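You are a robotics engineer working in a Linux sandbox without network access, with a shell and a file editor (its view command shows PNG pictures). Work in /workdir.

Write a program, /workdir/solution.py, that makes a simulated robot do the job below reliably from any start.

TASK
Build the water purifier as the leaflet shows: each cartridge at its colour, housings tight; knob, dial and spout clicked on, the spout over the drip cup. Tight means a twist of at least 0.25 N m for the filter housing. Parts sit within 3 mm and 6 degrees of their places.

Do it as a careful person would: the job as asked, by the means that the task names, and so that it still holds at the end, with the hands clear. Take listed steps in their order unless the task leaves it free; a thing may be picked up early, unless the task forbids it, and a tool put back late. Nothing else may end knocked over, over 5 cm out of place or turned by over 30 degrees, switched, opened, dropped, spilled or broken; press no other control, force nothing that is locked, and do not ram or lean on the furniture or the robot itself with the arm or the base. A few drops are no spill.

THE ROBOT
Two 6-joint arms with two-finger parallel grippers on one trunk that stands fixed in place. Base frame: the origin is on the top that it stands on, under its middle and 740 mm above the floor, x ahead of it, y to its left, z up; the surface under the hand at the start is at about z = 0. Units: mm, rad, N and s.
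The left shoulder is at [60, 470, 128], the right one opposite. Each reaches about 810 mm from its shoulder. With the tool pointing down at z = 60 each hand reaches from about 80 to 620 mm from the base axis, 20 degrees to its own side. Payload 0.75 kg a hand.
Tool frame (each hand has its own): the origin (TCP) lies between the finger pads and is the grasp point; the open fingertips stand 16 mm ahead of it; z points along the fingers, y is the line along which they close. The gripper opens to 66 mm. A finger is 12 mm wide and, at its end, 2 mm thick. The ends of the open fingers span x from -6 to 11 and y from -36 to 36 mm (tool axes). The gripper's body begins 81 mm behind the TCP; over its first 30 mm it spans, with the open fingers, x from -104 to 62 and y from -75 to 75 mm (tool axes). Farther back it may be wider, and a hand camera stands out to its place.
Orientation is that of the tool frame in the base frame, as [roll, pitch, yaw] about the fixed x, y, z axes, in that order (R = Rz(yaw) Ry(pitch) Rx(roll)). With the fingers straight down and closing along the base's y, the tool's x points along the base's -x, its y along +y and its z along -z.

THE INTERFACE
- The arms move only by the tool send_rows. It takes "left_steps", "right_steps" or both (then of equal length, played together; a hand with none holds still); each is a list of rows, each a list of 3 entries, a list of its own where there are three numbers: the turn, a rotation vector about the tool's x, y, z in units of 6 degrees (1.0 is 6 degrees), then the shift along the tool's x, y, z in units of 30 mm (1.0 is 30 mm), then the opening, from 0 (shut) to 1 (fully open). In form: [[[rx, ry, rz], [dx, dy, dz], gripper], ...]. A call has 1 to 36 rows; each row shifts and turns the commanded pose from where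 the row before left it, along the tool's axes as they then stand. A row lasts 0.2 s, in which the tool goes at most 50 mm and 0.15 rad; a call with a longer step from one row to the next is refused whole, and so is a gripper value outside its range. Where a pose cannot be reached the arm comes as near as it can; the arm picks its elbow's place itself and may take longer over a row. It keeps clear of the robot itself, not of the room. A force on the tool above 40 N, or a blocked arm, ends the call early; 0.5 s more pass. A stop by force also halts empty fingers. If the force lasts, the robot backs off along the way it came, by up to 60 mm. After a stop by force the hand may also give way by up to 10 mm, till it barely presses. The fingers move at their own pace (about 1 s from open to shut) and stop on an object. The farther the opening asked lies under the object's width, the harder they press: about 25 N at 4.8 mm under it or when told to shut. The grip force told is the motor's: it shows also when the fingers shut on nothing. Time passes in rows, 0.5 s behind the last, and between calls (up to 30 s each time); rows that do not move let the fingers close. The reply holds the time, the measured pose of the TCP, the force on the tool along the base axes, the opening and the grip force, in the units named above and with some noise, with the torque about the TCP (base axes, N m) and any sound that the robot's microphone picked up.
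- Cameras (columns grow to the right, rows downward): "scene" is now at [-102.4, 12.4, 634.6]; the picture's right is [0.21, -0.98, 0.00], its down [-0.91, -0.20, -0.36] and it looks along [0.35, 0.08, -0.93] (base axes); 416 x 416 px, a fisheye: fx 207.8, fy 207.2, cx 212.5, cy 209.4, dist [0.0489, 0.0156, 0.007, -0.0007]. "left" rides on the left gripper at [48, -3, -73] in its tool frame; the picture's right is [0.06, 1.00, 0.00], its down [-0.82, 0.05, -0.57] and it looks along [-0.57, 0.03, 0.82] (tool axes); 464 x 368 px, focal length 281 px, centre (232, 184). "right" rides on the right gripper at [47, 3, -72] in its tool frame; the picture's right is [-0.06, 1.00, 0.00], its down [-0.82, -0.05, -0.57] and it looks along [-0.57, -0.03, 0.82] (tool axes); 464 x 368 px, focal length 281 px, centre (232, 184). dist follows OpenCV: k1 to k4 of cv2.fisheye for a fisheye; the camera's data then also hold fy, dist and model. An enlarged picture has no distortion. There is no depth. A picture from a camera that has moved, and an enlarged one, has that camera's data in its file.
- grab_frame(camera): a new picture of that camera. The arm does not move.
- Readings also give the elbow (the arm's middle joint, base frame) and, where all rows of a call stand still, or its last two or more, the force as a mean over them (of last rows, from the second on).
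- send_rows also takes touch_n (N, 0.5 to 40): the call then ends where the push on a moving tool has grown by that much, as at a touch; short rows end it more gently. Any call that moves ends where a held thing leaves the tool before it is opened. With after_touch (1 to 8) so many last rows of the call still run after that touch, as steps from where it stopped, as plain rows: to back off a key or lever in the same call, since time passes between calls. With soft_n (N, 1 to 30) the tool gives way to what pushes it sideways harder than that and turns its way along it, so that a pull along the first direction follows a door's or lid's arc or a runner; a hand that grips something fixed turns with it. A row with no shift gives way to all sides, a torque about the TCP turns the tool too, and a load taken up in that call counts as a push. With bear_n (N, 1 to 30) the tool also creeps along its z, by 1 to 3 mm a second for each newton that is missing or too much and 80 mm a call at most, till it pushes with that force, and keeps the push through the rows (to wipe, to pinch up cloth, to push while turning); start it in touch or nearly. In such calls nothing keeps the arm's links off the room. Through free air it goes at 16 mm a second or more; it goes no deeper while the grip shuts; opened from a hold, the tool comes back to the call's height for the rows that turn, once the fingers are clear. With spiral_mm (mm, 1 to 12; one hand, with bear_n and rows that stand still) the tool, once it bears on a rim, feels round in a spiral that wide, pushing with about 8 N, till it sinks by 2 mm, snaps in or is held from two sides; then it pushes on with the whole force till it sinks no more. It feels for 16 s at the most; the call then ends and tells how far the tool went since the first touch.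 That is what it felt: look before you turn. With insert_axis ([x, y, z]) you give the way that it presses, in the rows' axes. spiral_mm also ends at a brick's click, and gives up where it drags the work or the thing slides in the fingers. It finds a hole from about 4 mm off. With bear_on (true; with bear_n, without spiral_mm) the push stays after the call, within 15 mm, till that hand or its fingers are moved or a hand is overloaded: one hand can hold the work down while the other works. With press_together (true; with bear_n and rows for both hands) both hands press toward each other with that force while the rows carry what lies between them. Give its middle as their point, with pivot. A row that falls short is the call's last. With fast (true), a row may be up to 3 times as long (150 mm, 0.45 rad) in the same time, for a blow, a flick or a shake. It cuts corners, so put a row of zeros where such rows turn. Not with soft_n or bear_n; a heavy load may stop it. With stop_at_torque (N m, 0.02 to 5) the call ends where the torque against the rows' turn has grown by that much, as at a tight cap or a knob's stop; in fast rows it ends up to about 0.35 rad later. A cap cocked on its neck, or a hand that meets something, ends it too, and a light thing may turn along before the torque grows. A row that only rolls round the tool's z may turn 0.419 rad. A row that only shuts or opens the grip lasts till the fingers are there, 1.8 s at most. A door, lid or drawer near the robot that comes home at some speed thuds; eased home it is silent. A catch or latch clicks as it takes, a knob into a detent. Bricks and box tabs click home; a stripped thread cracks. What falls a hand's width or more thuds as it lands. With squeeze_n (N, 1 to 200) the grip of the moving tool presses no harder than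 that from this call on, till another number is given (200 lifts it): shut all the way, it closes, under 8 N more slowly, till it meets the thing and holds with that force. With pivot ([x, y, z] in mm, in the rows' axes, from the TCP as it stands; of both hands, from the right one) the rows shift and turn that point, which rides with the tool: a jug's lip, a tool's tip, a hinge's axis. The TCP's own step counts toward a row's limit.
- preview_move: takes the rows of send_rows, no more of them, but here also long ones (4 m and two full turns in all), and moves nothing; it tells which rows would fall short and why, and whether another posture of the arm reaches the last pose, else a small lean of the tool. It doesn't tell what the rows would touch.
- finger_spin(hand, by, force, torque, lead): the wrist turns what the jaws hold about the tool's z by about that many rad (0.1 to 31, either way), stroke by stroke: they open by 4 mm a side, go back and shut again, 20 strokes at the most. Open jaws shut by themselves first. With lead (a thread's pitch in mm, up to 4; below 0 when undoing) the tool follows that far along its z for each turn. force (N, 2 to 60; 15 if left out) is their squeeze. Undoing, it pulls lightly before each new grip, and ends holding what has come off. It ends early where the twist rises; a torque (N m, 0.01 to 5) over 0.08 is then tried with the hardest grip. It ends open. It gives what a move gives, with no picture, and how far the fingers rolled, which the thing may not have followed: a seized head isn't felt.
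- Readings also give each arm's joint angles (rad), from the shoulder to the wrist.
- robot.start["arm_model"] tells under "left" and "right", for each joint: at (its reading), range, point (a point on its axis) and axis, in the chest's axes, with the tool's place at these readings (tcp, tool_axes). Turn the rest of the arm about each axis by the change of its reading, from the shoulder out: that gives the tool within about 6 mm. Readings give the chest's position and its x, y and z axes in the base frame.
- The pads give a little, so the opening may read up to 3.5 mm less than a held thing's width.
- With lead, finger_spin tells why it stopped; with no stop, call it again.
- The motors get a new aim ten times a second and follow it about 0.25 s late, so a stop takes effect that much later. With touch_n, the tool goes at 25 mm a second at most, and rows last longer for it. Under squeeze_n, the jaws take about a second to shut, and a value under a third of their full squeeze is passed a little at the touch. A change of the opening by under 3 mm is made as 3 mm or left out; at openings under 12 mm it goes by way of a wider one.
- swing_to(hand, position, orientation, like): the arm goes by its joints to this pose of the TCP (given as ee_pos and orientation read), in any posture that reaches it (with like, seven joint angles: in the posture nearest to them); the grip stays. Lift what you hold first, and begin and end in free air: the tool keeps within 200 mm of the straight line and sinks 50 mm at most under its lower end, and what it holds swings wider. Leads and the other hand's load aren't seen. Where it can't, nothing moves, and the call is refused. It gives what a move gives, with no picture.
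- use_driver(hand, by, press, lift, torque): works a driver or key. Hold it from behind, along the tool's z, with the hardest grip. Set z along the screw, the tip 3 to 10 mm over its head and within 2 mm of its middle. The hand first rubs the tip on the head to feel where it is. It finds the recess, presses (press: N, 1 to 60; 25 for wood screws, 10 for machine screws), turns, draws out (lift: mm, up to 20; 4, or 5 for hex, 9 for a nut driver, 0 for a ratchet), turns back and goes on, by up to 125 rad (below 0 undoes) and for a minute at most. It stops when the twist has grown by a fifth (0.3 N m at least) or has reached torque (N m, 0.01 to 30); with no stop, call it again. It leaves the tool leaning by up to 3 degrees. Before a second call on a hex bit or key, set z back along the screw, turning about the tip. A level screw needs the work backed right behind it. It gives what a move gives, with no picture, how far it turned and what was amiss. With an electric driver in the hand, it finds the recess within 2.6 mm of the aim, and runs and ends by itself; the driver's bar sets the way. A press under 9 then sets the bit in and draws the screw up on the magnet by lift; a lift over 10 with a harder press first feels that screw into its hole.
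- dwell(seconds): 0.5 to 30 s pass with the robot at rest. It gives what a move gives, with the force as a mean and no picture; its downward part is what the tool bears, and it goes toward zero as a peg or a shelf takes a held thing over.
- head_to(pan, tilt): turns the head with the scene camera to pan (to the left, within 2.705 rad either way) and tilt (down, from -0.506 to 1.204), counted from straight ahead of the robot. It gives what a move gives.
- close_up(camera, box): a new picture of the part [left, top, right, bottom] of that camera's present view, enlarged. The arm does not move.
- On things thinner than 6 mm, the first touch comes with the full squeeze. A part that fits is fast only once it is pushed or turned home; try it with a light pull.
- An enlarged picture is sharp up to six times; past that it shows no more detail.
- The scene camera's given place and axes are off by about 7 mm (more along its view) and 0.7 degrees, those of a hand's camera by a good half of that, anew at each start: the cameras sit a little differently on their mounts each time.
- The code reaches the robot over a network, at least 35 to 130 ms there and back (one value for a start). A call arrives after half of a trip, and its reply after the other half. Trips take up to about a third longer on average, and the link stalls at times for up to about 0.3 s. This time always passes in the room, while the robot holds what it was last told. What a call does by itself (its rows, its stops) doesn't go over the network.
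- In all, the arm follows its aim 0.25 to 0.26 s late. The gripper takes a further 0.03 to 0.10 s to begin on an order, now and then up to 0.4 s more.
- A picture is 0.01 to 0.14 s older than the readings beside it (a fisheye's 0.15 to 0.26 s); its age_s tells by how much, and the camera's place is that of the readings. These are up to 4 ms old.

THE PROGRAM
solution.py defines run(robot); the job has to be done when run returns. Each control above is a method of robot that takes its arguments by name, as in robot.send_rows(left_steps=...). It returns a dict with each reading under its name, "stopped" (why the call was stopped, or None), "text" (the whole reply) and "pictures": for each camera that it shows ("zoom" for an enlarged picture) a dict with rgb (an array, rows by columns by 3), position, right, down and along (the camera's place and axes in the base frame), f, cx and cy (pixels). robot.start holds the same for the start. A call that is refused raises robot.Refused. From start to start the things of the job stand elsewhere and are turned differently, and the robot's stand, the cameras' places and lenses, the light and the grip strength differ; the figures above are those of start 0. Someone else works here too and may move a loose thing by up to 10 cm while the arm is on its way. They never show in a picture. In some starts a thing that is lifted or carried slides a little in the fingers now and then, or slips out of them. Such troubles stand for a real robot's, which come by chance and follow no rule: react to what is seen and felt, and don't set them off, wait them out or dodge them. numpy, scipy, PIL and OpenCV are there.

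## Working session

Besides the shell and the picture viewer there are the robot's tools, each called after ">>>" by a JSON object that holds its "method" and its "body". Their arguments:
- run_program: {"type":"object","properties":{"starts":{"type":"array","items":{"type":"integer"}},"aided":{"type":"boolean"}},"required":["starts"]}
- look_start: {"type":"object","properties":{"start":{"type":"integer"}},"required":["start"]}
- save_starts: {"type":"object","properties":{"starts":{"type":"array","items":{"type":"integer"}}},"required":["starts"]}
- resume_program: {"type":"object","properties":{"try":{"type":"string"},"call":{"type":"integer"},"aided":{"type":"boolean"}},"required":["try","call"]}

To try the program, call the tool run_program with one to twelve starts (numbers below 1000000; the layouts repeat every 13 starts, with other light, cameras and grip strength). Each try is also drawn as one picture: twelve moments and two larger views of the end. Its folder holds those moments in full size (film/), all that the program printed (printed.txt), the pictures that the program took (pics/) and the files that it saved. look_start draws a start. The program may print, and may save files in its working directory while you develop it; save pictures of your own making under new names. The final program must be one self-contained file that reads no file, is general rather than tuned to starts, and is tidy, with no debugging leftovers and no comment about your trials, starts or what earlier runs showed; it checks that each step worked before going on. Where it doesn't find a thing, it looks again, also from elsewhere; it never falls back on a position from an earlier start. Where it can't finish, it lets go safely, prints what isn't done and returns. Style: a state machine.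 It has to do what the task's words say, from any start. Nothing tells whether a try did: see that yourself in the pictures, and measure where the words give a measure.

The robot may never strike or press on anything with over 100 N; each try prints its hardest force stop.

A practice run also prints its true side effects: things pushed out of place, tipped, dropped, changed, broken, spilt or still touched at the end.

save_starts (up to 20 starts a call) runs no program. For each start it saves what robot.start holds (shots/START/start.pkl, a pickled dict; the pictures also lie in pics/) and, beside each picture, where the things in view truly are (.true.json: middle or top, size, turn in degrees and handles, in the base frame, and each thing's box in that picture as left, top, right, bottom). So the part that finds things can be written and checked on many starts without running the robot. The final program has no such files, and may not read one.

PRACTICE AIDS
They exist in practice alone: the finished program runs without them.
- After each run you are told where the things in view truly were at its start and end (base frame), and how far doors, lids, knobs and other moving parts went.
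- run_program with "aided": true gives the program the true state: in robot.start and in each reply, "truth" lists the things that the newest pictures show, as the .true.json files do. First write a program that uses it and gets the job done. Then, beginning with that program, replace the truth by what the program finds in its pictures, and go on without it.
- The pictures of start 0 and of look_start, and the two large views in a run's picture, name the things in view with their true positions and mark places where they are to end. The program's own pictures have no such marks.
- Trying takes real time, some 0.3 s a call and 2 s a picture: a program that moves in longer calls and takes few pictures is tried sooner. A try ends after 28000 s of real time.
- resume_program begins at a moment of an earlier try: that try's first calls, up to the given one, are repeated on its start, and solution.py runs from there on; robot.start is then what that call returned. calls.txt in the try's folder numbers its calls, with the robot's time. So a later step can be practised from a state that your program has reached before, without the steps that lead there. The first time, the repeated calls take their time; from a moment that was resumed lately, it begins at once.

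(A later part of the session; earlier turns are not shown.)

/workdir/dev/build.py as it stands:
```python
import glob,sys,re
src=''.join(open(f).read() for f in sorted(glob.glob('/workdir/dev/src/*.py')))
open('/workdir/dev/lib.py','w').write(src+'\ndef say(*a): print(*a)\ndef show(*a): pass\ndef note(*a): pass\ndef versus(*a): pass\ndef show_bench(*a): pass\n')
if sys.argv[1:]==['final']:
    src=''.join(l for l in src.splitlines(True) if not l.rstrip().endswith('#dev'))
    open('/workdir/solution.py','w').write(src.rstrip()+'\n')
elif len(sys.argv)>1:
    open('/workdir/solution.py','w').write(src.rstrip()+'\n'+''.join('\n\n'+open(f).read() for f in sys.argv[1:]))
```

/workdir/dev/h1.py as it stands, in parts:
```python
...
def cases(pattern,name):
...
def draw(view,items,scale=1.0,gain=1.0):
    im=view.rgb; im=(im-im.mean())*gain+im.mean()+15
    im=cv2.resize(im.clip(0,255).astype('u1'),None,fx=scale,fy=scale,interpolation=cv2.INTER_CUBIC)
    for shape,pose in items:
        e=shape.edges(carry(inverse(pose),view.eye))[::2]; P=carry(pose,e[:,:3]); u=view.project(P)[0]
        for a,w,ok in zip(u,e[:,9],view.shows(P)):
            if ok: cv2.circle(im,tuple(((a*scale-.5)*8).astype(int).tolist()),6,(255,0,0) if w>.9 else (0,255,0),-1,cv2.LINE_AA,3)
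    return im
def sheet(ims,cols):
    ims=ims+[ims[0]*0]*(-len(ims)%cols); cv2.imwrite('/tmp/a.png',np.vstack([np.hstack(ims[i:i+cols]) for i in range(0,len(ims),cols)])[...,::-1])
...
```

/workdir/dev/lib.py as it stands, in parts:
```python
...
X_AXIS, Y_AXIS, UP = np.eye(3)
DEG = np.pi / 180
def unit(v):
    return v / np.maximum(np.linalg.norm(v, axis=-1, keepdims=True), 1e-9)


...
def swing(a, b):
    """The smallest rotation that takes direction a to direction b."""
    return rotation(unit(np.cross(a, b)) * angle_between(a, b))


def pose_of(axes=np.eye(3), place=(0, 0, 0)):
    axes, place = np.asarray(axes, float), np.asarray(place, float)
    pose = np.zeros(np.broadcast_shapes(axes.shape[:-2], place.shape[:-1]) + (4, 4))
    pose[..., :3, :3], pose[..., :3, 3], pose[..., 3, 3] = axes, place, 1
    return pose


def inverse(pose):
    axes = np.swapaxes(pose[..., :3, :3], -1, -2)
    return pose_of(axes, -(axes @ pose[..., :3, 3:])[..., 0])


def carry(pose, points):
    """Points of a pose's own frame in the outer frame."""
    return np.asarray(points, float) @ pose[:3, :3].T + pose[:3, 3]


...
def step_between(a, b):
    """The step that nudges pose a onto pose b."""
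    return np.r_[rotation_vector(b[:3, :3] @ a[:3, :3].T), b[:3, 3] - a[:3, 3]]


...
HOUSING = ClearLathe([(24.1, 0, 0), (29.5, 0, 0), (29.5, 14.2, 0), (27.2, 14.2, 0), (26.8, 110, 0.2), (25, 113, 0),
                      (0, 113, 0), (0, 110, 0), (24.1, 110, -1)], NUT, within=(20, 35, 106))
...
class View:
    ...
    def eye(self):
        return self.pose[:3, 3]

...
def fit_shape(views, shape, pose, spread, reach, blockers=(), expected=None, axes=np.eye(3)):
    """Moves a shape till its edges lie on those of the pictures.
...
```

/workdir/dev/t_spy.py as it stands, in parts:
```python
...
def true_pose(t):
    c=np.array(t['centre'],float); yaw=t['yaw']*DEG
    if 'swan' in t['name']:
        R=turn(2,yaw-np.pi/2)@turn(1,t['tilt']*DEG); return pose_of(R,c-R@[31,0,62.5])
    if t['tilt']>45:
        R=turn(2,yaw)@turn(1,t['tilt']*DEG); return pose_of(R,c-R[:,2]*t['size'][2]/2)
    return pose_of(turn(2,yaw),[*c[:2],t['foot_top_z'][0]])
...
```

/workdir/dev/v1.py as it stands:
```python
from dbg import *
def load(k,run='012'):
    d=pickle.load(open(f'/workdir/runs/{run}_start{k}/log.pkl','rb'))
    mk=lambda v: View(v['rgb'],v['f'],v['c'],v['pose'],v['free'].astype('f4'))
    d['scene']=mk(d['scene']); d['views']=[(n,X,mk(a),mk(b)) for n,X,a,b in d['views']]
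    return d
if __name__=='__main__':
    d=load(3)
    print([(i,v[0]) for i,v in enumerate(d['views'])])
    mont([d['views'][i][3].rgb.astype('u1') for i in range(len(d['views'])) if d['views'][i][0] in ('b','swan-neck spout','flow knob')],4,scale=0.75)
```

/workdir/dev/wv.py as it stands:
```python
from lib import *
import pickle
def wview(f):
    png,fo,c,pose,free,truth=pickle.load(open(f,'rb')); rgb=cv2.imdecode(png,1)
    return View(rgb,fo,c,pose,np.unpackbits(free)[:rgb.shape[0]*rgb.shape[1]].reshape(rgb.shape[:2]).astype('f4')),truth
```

```bash
cd /workdir/runs; for d in 028_* 029_*; do echo "== $d"; grep -h "TROUBLE\|left the tool" $d/log.txt | cut -c1-150 | head -24; done
```

```text
== 028_start14
TROUBLE align the base is not where it was
TROUBLE align the base is not where it was
TROUBLE align the base is not where it was
TROUBLE align the base is not where it was
TROUBLE align the base is not where it was
TROUBLE align the base is not where it was
   ! 259 stopped in row 19 (right hand): the held thing left the tool; the commanded pose is now the measured one ['heard: thud']
TROUBLE bring the right arm was stopped: stopped in row 19 (right hand): the held thing left the tool; the commanded pose is now the measured one
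TROUBLE align the base is not where it was
== 028_start15
TROUBLE hook_ring a straight move leaves the arm's reach
   ! 146 stopped in row 12 (left hand): the held thing left the tool; the commanded pose is now the measured one ['heard: thud']
TROUBLE withdraw the left arm was stopped: stopped in row 12 (left hand): the held thing left the tool; the commanded pose is now the measured one
TROUBLE hook_ring a straight move leaves the arm's reach
TROUBLE locate the sealing ring 3 is not where it was
TROUBLE hook_ring a straight move leaves the arm's reach
TROUBLE hook_ring a straight move leaves the arm's reach
TROUBLE hook_ring a straight move leaves the arm's reach
   ! 311 stopped in row 14 (left hand): the held thing left the tool; the commanded pose is now the measured one ['heard: thud']
TROUBLE bring the left arm was stopped: stopped in row 14 (left hand): the held thing left the tool; the commanded pose is now the measured one
== 028_start17
TROUBLE inspect the sealing ring 1 does not sit right
TROUBLE inspect the sealing ring 1 does not sit right
TROUBLE inspect the sealing ring 1 does not sit right
TROUBLE plan no hand can bring the sealing ring 1 to its place
TROUBLE plan no hand can bring the sealing ring 1 to its place
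TROUBLE plan no hand can bring the sealing ring 1 to its place
TROUBLE plan no hand can bring the sealing ring 1 to its place
TROUBLE plan no hand can bring the sealing ring 1 to its place
== 028_start22
TROUBLE inspect the sealing ring 1 does not sit right
TROUBLE inspect the sealing ring 1 does not sit right
TROUBLE inspect the sealing ring 1 does not sit right
TROUBLE plan no hand can bring the sealing ring 1 to its place
TROUBLE plan no hand can bring the sealing ring 1 to its place
TROUBLE plan no hand can bring the sealing ring 1 to its place
TROUBLE plan no hand can bring the sealing ring 1 to its place
TROUBLE plan no hand can bring the sealing ring 1 to its place
== 029_start27
TROUBLE inspect the filter housing 3 does not sit right
TROUBLE align the drip grille has slid in the fingers
TROUBLE align the drip grille has slid in the fingers
TROUBLE align the drip grille has slid in the fingers
TROUBLE align the drip grille has slid in the fingers
TROUBLE align the drip grille has slid in the fingers
TROUBLE align the drip grille has slid in the fingers
TROUBLE align the drip grille has slid in the fingers
TROUBLE align the drip grille has slid in the fingers
== 029_start28
TROUBLE inspect the sealing ring 3 does not sit right
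== 029_start29
TROUBLE align the filter housing 2 has slid in the fingers
TROUBLE inspect the filter housing 2 does not sit right
TROUBLE locate the filter housing 2 has been shifted
TROUBLE insert the filter housing 2 does not go on
TROUBLE insert the filter housing 2 does not go on
TROUBLE insert the filter housing 2 does not go on
TROUBLE inspect the filter housing 2 has not stayed where it was put
   ! 491 stopped in row 7 (right hand): the held thing left the tool; the commanded pose is now the measured one []
TROUBLE bring the right arm was stopped: stopped in row 7 (right hand): the held thing left the tool; the commanded pose is now the measured one
== 029_start30
   ! 196 stopped in row 7 (right hand): the held thing left the tool; the commanded pose is now the measured one []
TROUBLE bring the right arm was stopped: stopped in row 7 (right hand): the held thing left the tool; the commanded pose is now the measured one
TROUBLE inspect the filter housing 2 does not sit right
TROUBLE insert the filter housing 2 does not go on
TROUBLE insert the filter housing 2 does not go on
TROUBLE insert the filter housing 2 does not go on
TROUBLE inspect the filter housing 2 has not stayed where it was put
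TROUBLE insert the filter housing 2 does not go on
TROUBLE inspect the filter housing 2 has not stayed where it was put
TROUBLE insert the filter housing 2 does not go on
== 029_start35
   ! 71 stopped in row 8 (left hand): the held thing left the tool; the commanded pose is now the measured one []
TROUBLE bring the left arm was stopped: stopped in row 8 (left hand): the held thing left the tool; the commanded pose is now the measured one
TROUBLE align the base is not where it was
   ! 104 stopped in row 13 (left hand): the held thing left the tool; the commanded pose is now the measured one ['heard: thud']
TROUBLE withdraw the left arm was stopped: stopped in row 13 (left hand): the held thing left the tool; the commanded pose is now the measured one
TROUBLE align the base is not where it was
TROUBLE inspect the sealing ring 1 does not sit right
```

```bash
cd /workdir/dev; cat h1.py; cat p2.py; cat d1.py; cat p1.py; cat ed.py
```

```text
from lib import *
import pickle,glob,re,sys,os
np.set_printoptions(precision=2,suppress=True,linewidth=200)
src=open('t_spy.py').read()
exec(src[src.index('def _shared'):src.index('def save_state')]); exec(src[src.index('def true_pose'):src.index('def versus')])
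SPY=[None]; Spy=type('Spy',(),{})
class U(_U):
    def find_class(s,m,n): return globals()[n] if n in globals() and not m.startswith(('numpy','scipy')) else super().find_class(m,n)
from wv import wview
def state(f): return U(open(f,'rb')).load()
def cases(pattern,name):
    for d in sorted(glob.glob('/workdir/runs/'+pattern)):
        S=sorted(glob.glob(d+'/s[0-9]*.pkl'),key=os.path.getmtime); N=[int(f.split('/')[-1][1:5]) for f in S]; base=None
        for w in sorted(glob.glob(d+'/w[0-9]*.pkl')):
            n=int(w.split('/')[-1][1:5]); T=pickle.load(open(w,'rb'))[-1] or []
            base=next((t for t in T if 'base' in t['name']),base)
            if 'bench' in w: continue
            f=[s for s,k in zip(S,N) if k<n][-1]; job=state(f)[0]
            if job.part is None or not job.part.name.startswith(name): continue
            fix=job.bench.base@inverse(true_pose(base)); view=wview(w)[0]
            near=job.part.pose if job.grip is None else view.pose@inverse(job.arm.mount)@job.grip
            ts=[t for t in T if t['name']==true_name(job.part)]
            if not ts or near is None: continue
            t=min(ts,key=lambda t:np.linalg.norm(carry(fix,t['centre'])-near[:3,3]))
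            yield w,job,view,t,fix,near
def draw(view,items,scale=1.0,gain=1.0):
    im=view.rgb; im=(im-im.mean())*gain+im.mean()+15
    im=cv2.resize(im.clip(0,255).astype('u1'),None,fx=scale,fy=scale,interpolation=cv2.INTER_CUBIC)
    for shape,pose in items:
        e=shape.edges(carry(inverse(pose),view.eye))[::2]; P=carry(pose,e[:,:3]); u=view.project(P)[0]
        for a,w,ok in zip(u,e[:,9],view.shows(P)):
            if ok: cv2.circle(im,tuple(((a*scale-.5)*8).astype(int).tolist()),6,(255,0,0) if w>.9 else (0,255,0),-1,cv2.LINE_AA,3)
    return im
def sheet(ims,cols):
    ims=ims+[ims[0]*0]*(-len(ims)%cols); cv2.imwrite('/tmp/a.png',np.vstack([np.hstack(ims[i:i+cols]) for i in range(0,len(ims),cols)])[...,::-1])
if __name__=='__main__':
    C=[c for c in cases('029*','filter') if 'base' not in c[0]]
    print(len(C))
    ims=[]
    for w,job,view,t,fix,near in C[::len(C)//12][:12]:
        print(w[14:],t['tilt'],t['centre']); ims.append(draw(view,[],0.8,2.0))
    sheet(ims,4)
from p1 import *
import lib
lib.say=lambda *a:0
rig=FakeRig(st)
def bench_for(k):
    v=layout(k)['scene']; tp,B=true_parts(truth(k)); b=Bench(rig.arms,B); sc=Scan(v,b); b.fixtures+=sc.find_leaflet()
    for p,q in zip(b.parts,tp): p.pose=q.pose
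    b.stands[PEG_BLOCK]=level(tp[-1].pose@inverse(SPOUT_ON_PEG)); b.stands[RING_BOARD]=pose_of(turn(2,np.arctan2(*(tp[2].pose-tp[0].pose)[1::-1,3])),(*tp[1].pose[:2,3],0))
    return b
if __name__=='__main__':
  print({k.width:len(grasps_of(k)[0]) for k in (FILTER,BOWL,SWAN_NECK)})
  for k in map(int,sys.argv[1:]):
    b=bench_for(k); out=[]; t0=time.time()
    for p in b.parts:
        s=p.name[:2] if p.name[-1] in '123e' and 'grille' not in p.name else p.name.split()[-1][:3]
        for n in range(5):
            try: m=b.plan(p)
            except Trouble as e: s+=' FAIL'; break
            g=inverse(p.pose)@m.take
            s+=' %s%.1f/%d'%(m.arm.side[0],m.merit,angle_between(g[:3,2],-UP)/DEG)+('' if p.kind is not SWAN_NECK else 'h%d'%g[2,3]); p.pose=m.goal
            if m.final: break
            s+='>' if p.kind is not SWAN_NECK else '>%d'%(heading(inverse(b.base@p.seat)@m.goal)/DEG)
        p.pose=b.base@p.seat; p.home=True
        if p.kind is BOWL:
            try: a,stv=b.plan_stroke(p); s+=' [%s%d,%d]'%(a.side[0],len(stv)*7.5,angle_between(stv[0][:3,2],-UP)/DEG+.5)
            except Trouble: s+=' [FAIL]'
        out.append(s)
    print(k,' | '.join(out),round(time.time()-t0),flush=True)
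from p1 import *
import lib
V='-v' in sys.argv
if not V: lib.say=lambda *a:0
rig=FakeRig(st)
for k in [int(a) for a in sys.argv[1:] if a!='-v']:
    v=layout(k)['scene']; tp,B=true_parts(truth(k)); t0=time.time()
    fb=fit_shape([v],BASE,B,[.002,.002,.03,6,6,.5],8); bench=Bench(rig.arms,level(fb.pose)); sc=Scan(v,bench)
    bench.fixtures+=sc.find_leaflet(); sc.find_base(); t1=time.time(); sc.find_loose_things(); t2=time.time()
    out=[]; fix=bench.base@inverse(B)
    for q in tp: q.pose=fix@q.pose
    for p in bench.parts:
        if p.pose is None: out.append(p.name+' NONE'); continue
        c=[q for q in tp if q.name.rstrip(' 123')==p.name.rstrip(' 123')]; q=min(c,key=lambda q:np.linalg.norm(q.middle-p.middle))
        e=np.linalg.norm(q.middle-p.middle); a=angle_between(q.pose[:3,2],p.pose[:3,2])/DEG if p.kind.shape.round else np.linalg.norm(step_between(q.pose,p.pose)[:3])/DEG
        s=sc.judge(p.kind.shape,p.colour,p.pose,bench.solids(p))[0]
        out.append('%d'%(s*100)+('' if e<8 and a<6 else '(%s e%.0f a%.0f)'%(p.name,e,a)))
    L=bench.fixtures[-1]
    print(k,'base%.2f'%fb.found,len(bench.stands),'leaf',carry(L.pose,(-75,0,-157))[:2].round(),round(L.half[1]),' '.join(out),'t %.0f %.0f'%(t1-t0,t2-t1),flush=True)
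from v1 import *
st=pickle.load(open('/workdir/shots/0/start.pkl','rb'))
def layout(k): return load(k) if k in (0,3,8) else load(k+13,'013')
def truth(k): return layout(k)['truth']
class FakeRig:
    def __init__(s,start): s.reading=start; s.arms=[Arm(s,'left'),Arm(s,'right')]
def true_pose(t):
    c=np.array(t['centre'],float); yaw=t['yaw']*DEG
    if 'spout' in t['name'] and 'swan' in t['name']:
        R=turn(2,yaw-np.pi/2)@turn(1,t['tilt']*DEG); return pose_of(R,c-R@[31,0,62.5])
    if t['tilt']>45:
        R=turn(2,yaw)@turn(1,t['tilt']*DEG); return pose_of(R,c-R[:,2]*t['size'][2]/2)
    return pose_of(turn(2,yaw),[*c[:2],t['foot_top_z'][0]])
def true_parts(T):
    parts=leaflet_steps(); T=list(T)
    for p in parts:
        n={'spout':'swan-neck spout'}.get(p.name,p.name.rstrip(' 123')); t=[t for t in T if t['name']==n][0]; T.remove(t); p.pose=true_pose(t)
    b=[t for t in T if 'base' in t['name']][0]
    return parts,true_pose(b)
if __name__=='__main__':
  rig=FakeRig(st)
  for k in map(int,sys.argv[1:]):
    parts,B=true_parts(truth(k)); out=[]; t0=time.time()
    for p in parts:
        solids=[s.placed(B) for s in BASE.solids]+[s for o in parts if o is not p for s in o.solids]
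        G,lean=grasps_of(p.kind); best=(-9,); info=''
        for a in rig.arms:
            A=stances(a,p.kind,p.pose,G,45 if p.kind is SWAN_NECK else 25,solids)[1]; C=stances(a,p.kind,B@p.seat,G,p.kind.entry+10,solids)[1]
            q=np.minimum(A,C)+.2*np.maximum(A,C)-.6*lean; i=q.argmax(); info+=a.side[0]+'%d/%d'%((A>-9).sum(),(C>-9).sum())
            if q[i]>best[0]: best=(q[i],a.side[0],lean[i]/DEG,min(A[i],C[i]))
        out.append(p.name.split()[-1 if p.name[-1] not in '123e' or 'grille' in p.name else 0][:2]+':'+('%s%d(%.1f)'%best[1:] if best[0]>-9 else '['+info+']')); p.pose=B@p.seat
    print(k,' '.join(out),round(time.time()-t0),flush=True)
def sub(f,a,b,n=1):
    f='/workdir/dev/src/'+[x for x in __import__('os').listdir('/workdir/dev/src') if x.startswith(str(f))][0]
    s=open(f).read(); assert a in s,(f,a); open(f,'w').write(s.replace(a,b,n))
```

```bash
cd /workdir/dev; python3 build.py; cat > h2.py <<'E'
from h1 import *
C=[c for c in cases('029*','filter') if 'base' not in c[0]]
for i,(w,job,view,t,fix,near) in enumerate(C):
    print(i,w[14:],round(view.f),t['tilt'],t['yaw'],t['centre'],t['size'],t['foot_top_z'],'eye in part',carry(inverse(near),view.eye).round())
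E
python3 h2.py
```

```text
0 029_start27/w0378_sight.pkl 386 91 157.0 [415.0, -480.0, 29.0] [59.0, 59.0, 113.0] [-2.0, 59.0] eye in part [-50.  -9. 234.]
1 029_start27/w0396_grip.pkl 281 91 -169.0 [413.0, -480.0, 54.0] [59.0, 59.0, 113.0] [23.0, 85.0] eye in part [-13.  -5. 188.]
2 029_start27/w0398_grip.pkl 281 0 -63.0 [201.0, -41.0, 204.0] [59.0, 59.0, 113.0] [147.0, 261.0] eye in part [-15.  -7. 182.]
3 029_start27/w0414_sight.pkl 376 0 -63.0 [208.0, -38.0, 98.0] [59.0, 59.0, 113.0] [41.0, 154.0] eye in part [-54.  -8. 230.]
4 029_start27/w0462_sight.pkl 281 91 4.0 [453.0, -311.0, 29.0] [59.0, 59.0, 113.0] [-2.0, 59.0] eye in part [-156.  -11.  112.]
5 029_start27/w0475_grip.pkl 281 91 9.0 [453.0, -310.0, 54.0] [59.0, 59.0, 113.0] [23.0, 85.0] eye in part [-98.  -5.  88.]
6 029_start27/w0477_grip.pkl 281 1 -34.0 [204.0, -123.0, 203.0] [59.0, 59.0, 113.0] [145.0, 260.0] eye in part [-99.  -5.  86.]
7 029_start27/w0491_sight.pkl 281 0 -34.0 [203.0, -121.0, 98.0] [59.0, 59.0, 113.0] [41.0, 154.0] eye in part [-156.  -10.  105.]
8 029_start27/w0534_sight.pkl 281 91 67.0 [457.0, -195.0, 29.0] [59.0, 59.0, 113.0] [-2.0, 59.0] eye in part [-147.   37.   89.]
9 029_start27/w0541_grip.pkl 281 92 37.0 [455.0, -196.0, 47.0] [59.0, 59.0, 113.0] [16.0, 79.0] eye in part [-89.  24.  73.]
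10 029_start27/w0543_grip.pkl 281 1 -42.0 [229.0, -321.0, 89.0] [59.0, 59.0, 113.0] [32.0, 146.0] eye in part [-91.  24.  75.]
11 029_start27/w0548_sight.pkl 281 0 -41.0 [230.0, -321.0, 57.0] [59.0, 59.0, 113.0] [0.0, 113.0] eye in part [-147.   36.   93.]
12 029_start27/w0561_sight.pkl 389 0 -41.0 [230.0, -321.0, 57.0] [59.0, 59.0, 113.0] [0.0, 113.0] eye in part [-69. -52. 221.]
13 029_start27/w0567_grip.pkl 281 0 -42.0 [228.0, -321.0, 80.0] [59.0, 59.0, 113.0] [23.0, 136.0] eye in part [-54. -40. 163.]
14 029_start27/w0569_grip.pkl 281 1 45.0 [210.0, 50.0, 201.0] [59.0, 59.0, 113.0] [144.0, 259.0] eye in part [-54. -39. 164.]
15 029_start27/w0586_sight.pkl 389 2 45.0 [218.0, 47.0, 98.0] [59.0, 59.0, 113.0] [40.0, 156.0] eye in part [-65. -48. 223.]
16 029_start27/w0601_sight.pkl 395 2 45.0 [218.0, 47.0, 98.0] [59.0, 59.0, 113.0] [40.0, 156.0] eye in part [ 15.   3. 245.]
17 029_start27/w0612_grip.pkl 281 3 46.0 [219.0, 44.0, 206.0] [59.0, 59.0, 113.0] [147.0, 264.0] eye in part [ -9.  -4. 188.]
18 029_start27/w0614_grip.pkl 281 1 52.0 [213.0, 44.0, 204.0] [59.0, 59.0, 113.0] [147.0, 261.0] eye in part [ -8.  -4. 191.]
19 029_start27/w0624_sight.pkl 391 0 52.0 [212.0, 46.0, 98.0] [59.0, 59.0, 113.0] [41.0, 154.0] eye in part [ 14.   6. 244.]
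20 029_start29/w0267_sight.pkl 372 0 -80.0 [423.0, -277.0, 57.0] [59.0, 59.0, 113.0] [0.0, 113.0] eye in part [-85. -49. 205.]
21 029_start29/w0274_grip.pkl 281 1 -77.0 [424.0, -275.0, 64.0] [59.0, 59.0, 113.0] [7.0, 121.0] eye in part [-64. -38. 153.]
22 029_start29/w0276_grip.pkl 281 1 5.0 [237.0, 78.0, 193.0] [59.0, 59.0, 113.0] [136.0, 249.0] eye in part [-65. -38. 153.]
23 029_start29/w0280_grip.pkl 281 24 -104.0 [269.0, -500.0, 237.0] [59.0, 59.0, 113.0] [170.0, 303.0] eye in part [-67. -38. 167.]
24 029_start29/w0290_grip.pkl 281 1 -7.0 [236.0, 82.0, 203.0] [59.0, 59.0, 113.0] [147.0, 260.0] eye in part [-65. -38. 171.]
25 029_start29/w0306_sight.pkl 420 0 -6.0 [235.0, 76.0, 99.0] [59.0, 59.0, 113.0] [42.0, 155.0] eye in part [-88. -49. 227.]
26 029_start29/w0321_sight.pkl 393 91 -131.0 [454.0, -461.0, 29.0] [59.0, 59.0, 113.0] [-2.0, 59.0] eye in part [-52.   3. 238.]
27 029_start29/w0337_sight.pkl 392 91 -131.0 [454.0, -461.0, 29.0] [59.0, 59.0, 113.0] [-2.0, 59.0] eye in part [-51.   2. 238.]
28 029_start29/w0346_grip.pkl 281 91 -120.0 [453.0, -461.0, 51.0] [59.0, 59.0, 113.0] [20.0, 81.0] eye in part [-15.   4. 188.]
29 029_start29/w0348_grip.pkl 281 1 -6.0 [234.0, 77.0, 99.0] [59.0, 59.0, 113.0] [42.0, 156.0] eye in part [-14.   4. 187.]
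30 029_start29/w0364_grip.pkl 281 12 3.0 [302.0, -506.0, 245.0] [59.0, 59.0, 113.0] [182.0, 308.0] eye in part [-15.   3. 190.]
31 029_start29/w0374_grip.pkl 281 3 10.0 [285.0, -444.0, 84.0] [59.0, 59.0, 113.0] [26.0, 142.0] eye in part [ 29.   7. 195.]
32 029_start29/w0380_sight.pkl 395 0 12.0 [283.0, -448.0, 57.0] [59.0, 59.0, 113.0] [0.0, 113.0] eye in part [ 14.   8. 250.]
33 029_start29/w0393_sight.pkl 371 0 12.0 [283.0, -448.0, 57.0] [59.0, 59.0, 113.0] [0.0, 113.0] eye in part [-113.  -10.  193.]
34 029_start29/w0401_grip.pkl 281 0 12.0 [283.0, -452.0, 80.0] [59.0, 59.0, 113.0] [23.0, 137.0] eye in part [-80.  -8. 143.]
35 029_start29/w0403_grip.pkl 281 0 -3.0 [236.0, 80.0, 98.0] [59.0, 59.0, 113.0] [41.0, 154.0] eye in part [-86.  -9. 142.]
36 029_start29/w0420_grip.pkl 281 31 11.0 [271.0, -501.0, 262.0] [59.0, 59.0, 113.0] [196.0, 329.0] eye in part [-85. -10. 145.]
37 029_start29/w0430_grip.pkl 281 0 -25.0 [236.0, 80.0, 97.0] [59.0, 59.0, 113.0] [41.0, 154.0] eye in part [-87.  -7. 141.]
38 029_start29/w0451_grip.pkl 281 130 165.0 [272.0, -497.0, 313.0] [59.0, 59.0, 113.0] [251.0, 376.0] eye in part [-87.  -7. 141.]
39 029_start29/w0461_grip.pkl 281 98 165.0 [382.0, -415.0, 125.0] [59.0, 59.0, 113.0] [84.0, 167.0] eye in part [-87.  -7. 141.]
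40 029_start29/w0467_sight.pkl 376 91 128.0 [357.0, -437.0, 29.0] [59.0, 59.0, 113.0] [-9.0, 66.0] eye in part [-121.   -7.  191.]
41 029_start29/w0482_sight.pkl 281 91 128.0 [357.0, -437.0, 29.0] [59.0, 59.0, 113.0] [-9.0, 66.0] eye in part [-135.   -1.  159.]
42 029_start29/w0490_grip.pkl 281 91 128.0 [357.0, -435.0, 52.0] [59.0, 59.0, 113.0] [15.0, 90.0] eye in part [-91.  -4. 118.]
43 029_start30/w0351_sight.pkl 375 0 -86.0 [478.0, -428.0, 57.0] [59.0, 59.0, 113.0] [0.0, 113.0] eye in part [-102.  -15.  203.]
44 029_start30/w0364_grip.pkl 281 0 -87.0 [477.0, -427.0, 80.0] [59.0, 59.0, 113.0] [23.0, 137.0] eye in part [-76.  -9. 150.]
45 029_start30/w0366_grip.pkl 281 1 -37.0 [406.0, -6.0, 202.0] [59.0, 59.0, 113.0] [145.0, 260.0] eye in part [-76.  -9. 151.]
46 029_start30/w0382_sight.pkl 368 3 -37.0 [399.0, 0.0, 97.0] [59.0, 59.0, 113.0] [39.0, 156.0] eye in part [-99. -12. 203.]
47 029_start30/w0397_sight.pkl 390 91 -119.0 [448.0, -290.0, 29.0] [59.0, 59.0, 113.0] [-2.0, 59.0] eye in part [-48.  -1. 238.]
48 029_start30/w0405_grip.pkl 281 91 -129.0 [446.0, -291.0, 55.0] [59.0, 59.0, 113.0] [24.0, 86.0] eye in part [-13.  -3. 188.]
49 029_start30/w0408_grip.pkl 281 4 -37.0 [398.0, 1.0, 97.0] [59.0, 59.0, 113.0] [38.0, 156.0] eye in part [-12.  -4. 187.]
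50 029_start30/w0424_grip.pkl 281 35 0.0 [315.0, -504.0, 252.0] [59.0, 59.0, 113.0] [189.0, 316.0] eye in part [-12.  -3. 192.]
51 029_start30/w0434_grip.pkl 281 0 -41.0 [401.0, -6.0, 97.0] [59.0, 59.0, 113.0] [41.0, 154.0] eye in part [-15.  -2. 194.]
52 029_start30/w0450_grip.pkl 281 38 0.0 [315.0, -513.0, 259.0] [59.0, 59.0, 113.0] [195.0, 323.0] eye in part [-15.  -2. 194.]
53 029_start30/w0460_grip.pkl 281 3 12.0 [278.0, -430.0, 82.0] [59.0, 59.0, 113.0] [24.0, 140.0] eye in part [-19.  -1. 186.]
54 029_start30/w0466_sight.pkl 366 0 12.0 [274.0, -428.0, 57.0] [59.0, 59.0, 113.0] [0.0, 113.0] eye in part [-59.   6. 225.]
55 029_start30/w0479_sight.pkl 376 0 12.0 [274.0, -428.0, 57.0] [59.0, 59.0, 113.0] [0.0, 113.0] eye in part [-100.  -22.  204.]
56 029_start30/w0486_grip.pkl 281 0 12.0 [274.0, -430.0, 81.0] [59.0, 59.0, 113.0] [24.0, 137.0] eye in part [-75. -16. 150.]
57 029_start30/w0488_grip.pkl 281 0 -47.0 [401.0, -6.0, 97.0] [59.0, 59.0, 113.0] [41.0, 154.0] eye in part [-74. -16. 150.]
58 029_start30/w0504_grip.pkl 281 18 -9.0 [283.0, -498.0, 244.0] [59.0, 59.0, 113.0] [180.0, 307.0] eye in part [-72. -16. 151.]
59 029_start30/w0514_grip.pkl 281 6 6.0 [263.0, -421.0, 71.0] [59.0, 59.0, 113.0] [12.0, 131.0] eye in part [-59. -11. 165.]
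60 029_start30/w0520_sight.pkl 366 0 3.0 [256.0, -423.0, 57.0] [59.0, 59.0, 113.0] [0.0, 113.0] eye in part [-86. -15. 202.]
61 029_start30/w0536_sight.pkl 368 0 3.0 [256.0, -423.0, 57.0] [59.0, 59.0, 113.0] [0.0, 113.0] eye in part [-100.  -20.  200.]
62 029_start30/w0545_grip.pkl 281 0 3.0 [254.0, -425.0, 81.0] [59.0, 59.0, 113.0] [24.0, 138.0] eye in part [-75. -15. 151.]
63 029_start30/w0547_grip.pkl 281 0 -45.0 [401.0, -6.0, 97.0] [59.0, 59.0, 113.0] [41.0, 154.0] eye in part [-74. -14. 151.]
64 029_start30/w0563_grip.pkl 281 14 -11.0 [280.0, -503.0, 242.0] [59.0, 59.0, 113.0] [180.0, 305.0] eye in part [-73. -14. 150.]
65 029_start30/w0573_grip.pkl 281 8 4.0 [264.0, -424.0, 75.0] [59.0, 59.0, 113.0] [14.0, 136.0] eye in part [-53. -11. 176.]
66 029_start30/w0579_sight.pkl 383 0 2.0 [257.0, -420.0, 57.0] [59.0, 59.0, 113.0] [0.0, 113.0] eye in part [-58. -16. 229.]
67 029_start30/w0595_sight.pkl 374 0 2.0 [257.0, -420.0, 57.0] [59.0, 59.0, 113.0] [0.0, 113.0] eye in part [-98. -26. 203.]
68 029_start30/w0606_grip.pkl 281 0 2.0 [258.0, -421.0, 81.0] [59.0, 59.0, 113.0] [25.0, 138.0] eye in part [-74. -19. 151.]
69 029_start30/w0608_grip.pkl 281 0 -14.0 [401.0, -6.0, 88.0] [59.0, 59.0, 113.0] [31.0, 144.0] eye in part [-73. -19. 152.]
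```

```bash
cd /workdir/dev; cat > h3.py <<'E'
from h1 import *
C=[c for c in cases('029*','filter') if 'base' not in c[0]]
def tp(t,fix):
    return fix@true_pose(t)
ims=[]
for i in map(int,sys.argv[1:]):
    w,job,view,t,fix,near=C[i]
    ims.append(draw(view,[],1.4,2.2))
sheet(ims,3)
E
python3 h3.py 0 2 5 20 24 45
```

```text
(no output)
```

View /tmp/a.png

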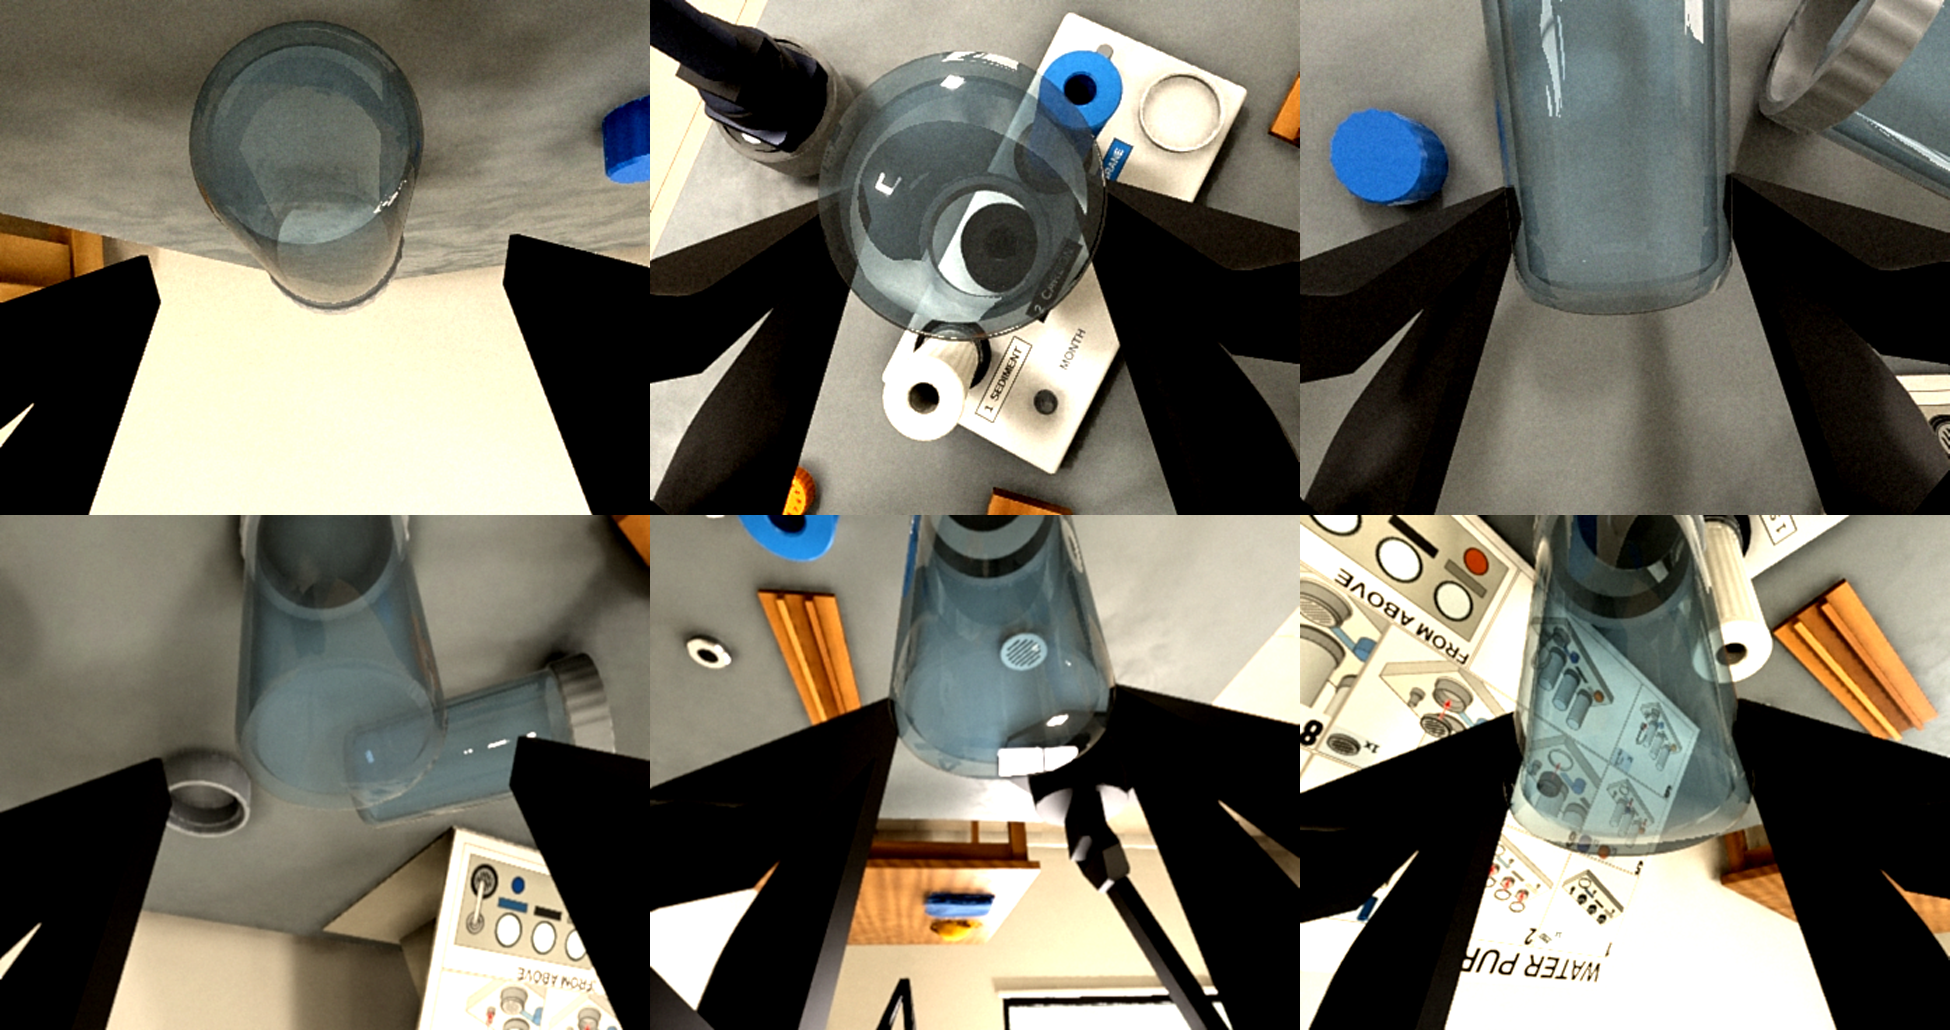

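```bash
cd /workdir/dev; cat refine.py | head -60; cat wv.py; cat > h3.py <<'E'
from h1 import *
C=[c for c in cases('029*','filter') if 'base' not in c[0]]
ims=[]
for i in map(int,sys.argv[1:]):
    w,job,view,t,fix,near=C[i]
    p=fix@true_pose(t)
    if t['tilt']>45:
        R=swing(UP,unit(near[:3,2]*(1,1,0))-.022*UP); p=pose_of(R,carry(fix,t['centre'])-R[:,2]*56.5)
    else: p=pose_of(np.eye(3),carry(fix,t['centre'])-UP*56.5)
    f=fit_shape([view],HOUSING,p,[.02,.02,.03,1,1,1],2)
    print(i,f.found,step_between(p,f.pose)/[DEG,DEG,DEG,1,1,1])
    ims.append(draw(view,[(HOUSING,f.pose)],2.1,2.0))
sheet(ims,2)
E
python3 h3.py 0 4 20 3
```

```text
from v1 import *
from scipy.spatial import cKDTree
def refine(make,params,groups,reaches=(3,2,1.2,.8,.5,.4,.4),fixed=(),pose_sd=(.05,.05,.05,8,8,8),sd=2.0):
    """groups: list of [views, pose]"""
    names=[k for k in params if k not in fixed]; p0=dict(params); params=dict(params); n=len(names); exp=[g[1] for g in groups]
    for reach in reaches:
        shape=make(params); pert=[make({**params,k:params[k]+.03}) for k in names]
        N=n+6*len(groups); H=np.zeros((N,N)); g=np.zeros(N); fo=[]
        for gi,(views,pose) in enumerate(groups):
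            for view in views:
                eye=carry(inverse(pose),view.eye); e=shape.edges(eye); e=e[view.shows(carry(pose,e[:,:3]))]
                if len(e)<5: continue
                px,depth,nrm=in_picture(view,pose,e); sc=view.f/np.median(depth); width=np.clip(reach*sc/2,.8,25)
                pl,st=edge_candidates(view,e,px,nrm,2.5*width)
                bel=st*np.exp(-.5*(pl/width)**2); sure=bel.sum(1)/(bel.sum(1)+.15); miss=(bel*pl).sum(1)/(bel.sum(1)+1e-9)
                pts=carry(pose,e[:,:3]); lean=-((px-view.centre)*nrm).sum(1,keepdims=True)
                slope=np.hstack([nrm*view.f,lean])/depth[:,None]@view.pose[:3,:3].T
                J=np.zeros((len(e),N)); J[:,n+6*gi:n+6*gi+6]=np.hstack([np.cross(pts-pose[:3,3],slope),slope])
                for i,s in enumerate(pert):
                    e2=s.edges(eye)[:,:3]; dd,j=cKDTree(e2).query(e[:,:3]); d=(e2[j]-e[:,:3])*(dd<.2)[:,None]
                    J[:,i]=((d@pose[:3,:3].T)*slope).sum(1)/.03
                W=J.T*(e[:,9]*sure/max(1,width/2)**2); H+=W@J; g+=W@miss; fo.append(np.mean(np.minimum(bel.max(1)/.5,1)))
            s=slice(n+6*gi,n+6*gi+6); P=np.diag(1/np.square(pose_sd)); H[s,s]+=P; g[s]+=P@step_between(pose,exp[gi])
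        H[:n,:n]+=np.eye(n)/sd**2; g[:n]+=np.array([p0[k]-params[k] for k in names])/sd**2
        x=np.linalg.solve(H,g)
        for i,k in enumerate(names): params[k]+=x[i]
        for gi in range(len(groups)): groups[gi][1]=nudged(groups[gi][1],x[n+6*gi:n+6*gi+6])
    err=np.sqrt(np.diag(np.linalg.inv(H)))[:n]
    print('found %.2f'%np.mean(fo),' '.join('%s=%.2f(%.2f)'%(k,params[k],e) for k,e in zip(names,err)))
    return params
from lib import *
import pickle
def wview(f):
    png,fo,c,pose,free,truth=pickle.load(open(f,'rb')); rgb=cv2.imdecode(png,1)
    return View(rgb,fo,c,pose,np.unpackbits(free)[:rgb.shape[0]*rgb.shape[1]].reshape(rgb.shape[:2]).astype('f4')),truth
0 0.3080643073497691 [-0.45 -1.06  0.35  0.88 -0.78 -0.72]
4 0.7760403949597662 [-0.07  0.67 -0.8  -0.59 -0.27 -0.83]
20 0.35256214264286817 [ 0.23 -0.57 -0.    0.16  1.02 -1.08]
3 0.4814158635703283 [ 0.44  0.25 -0.01 -1.79  0.58 -1.52]
```

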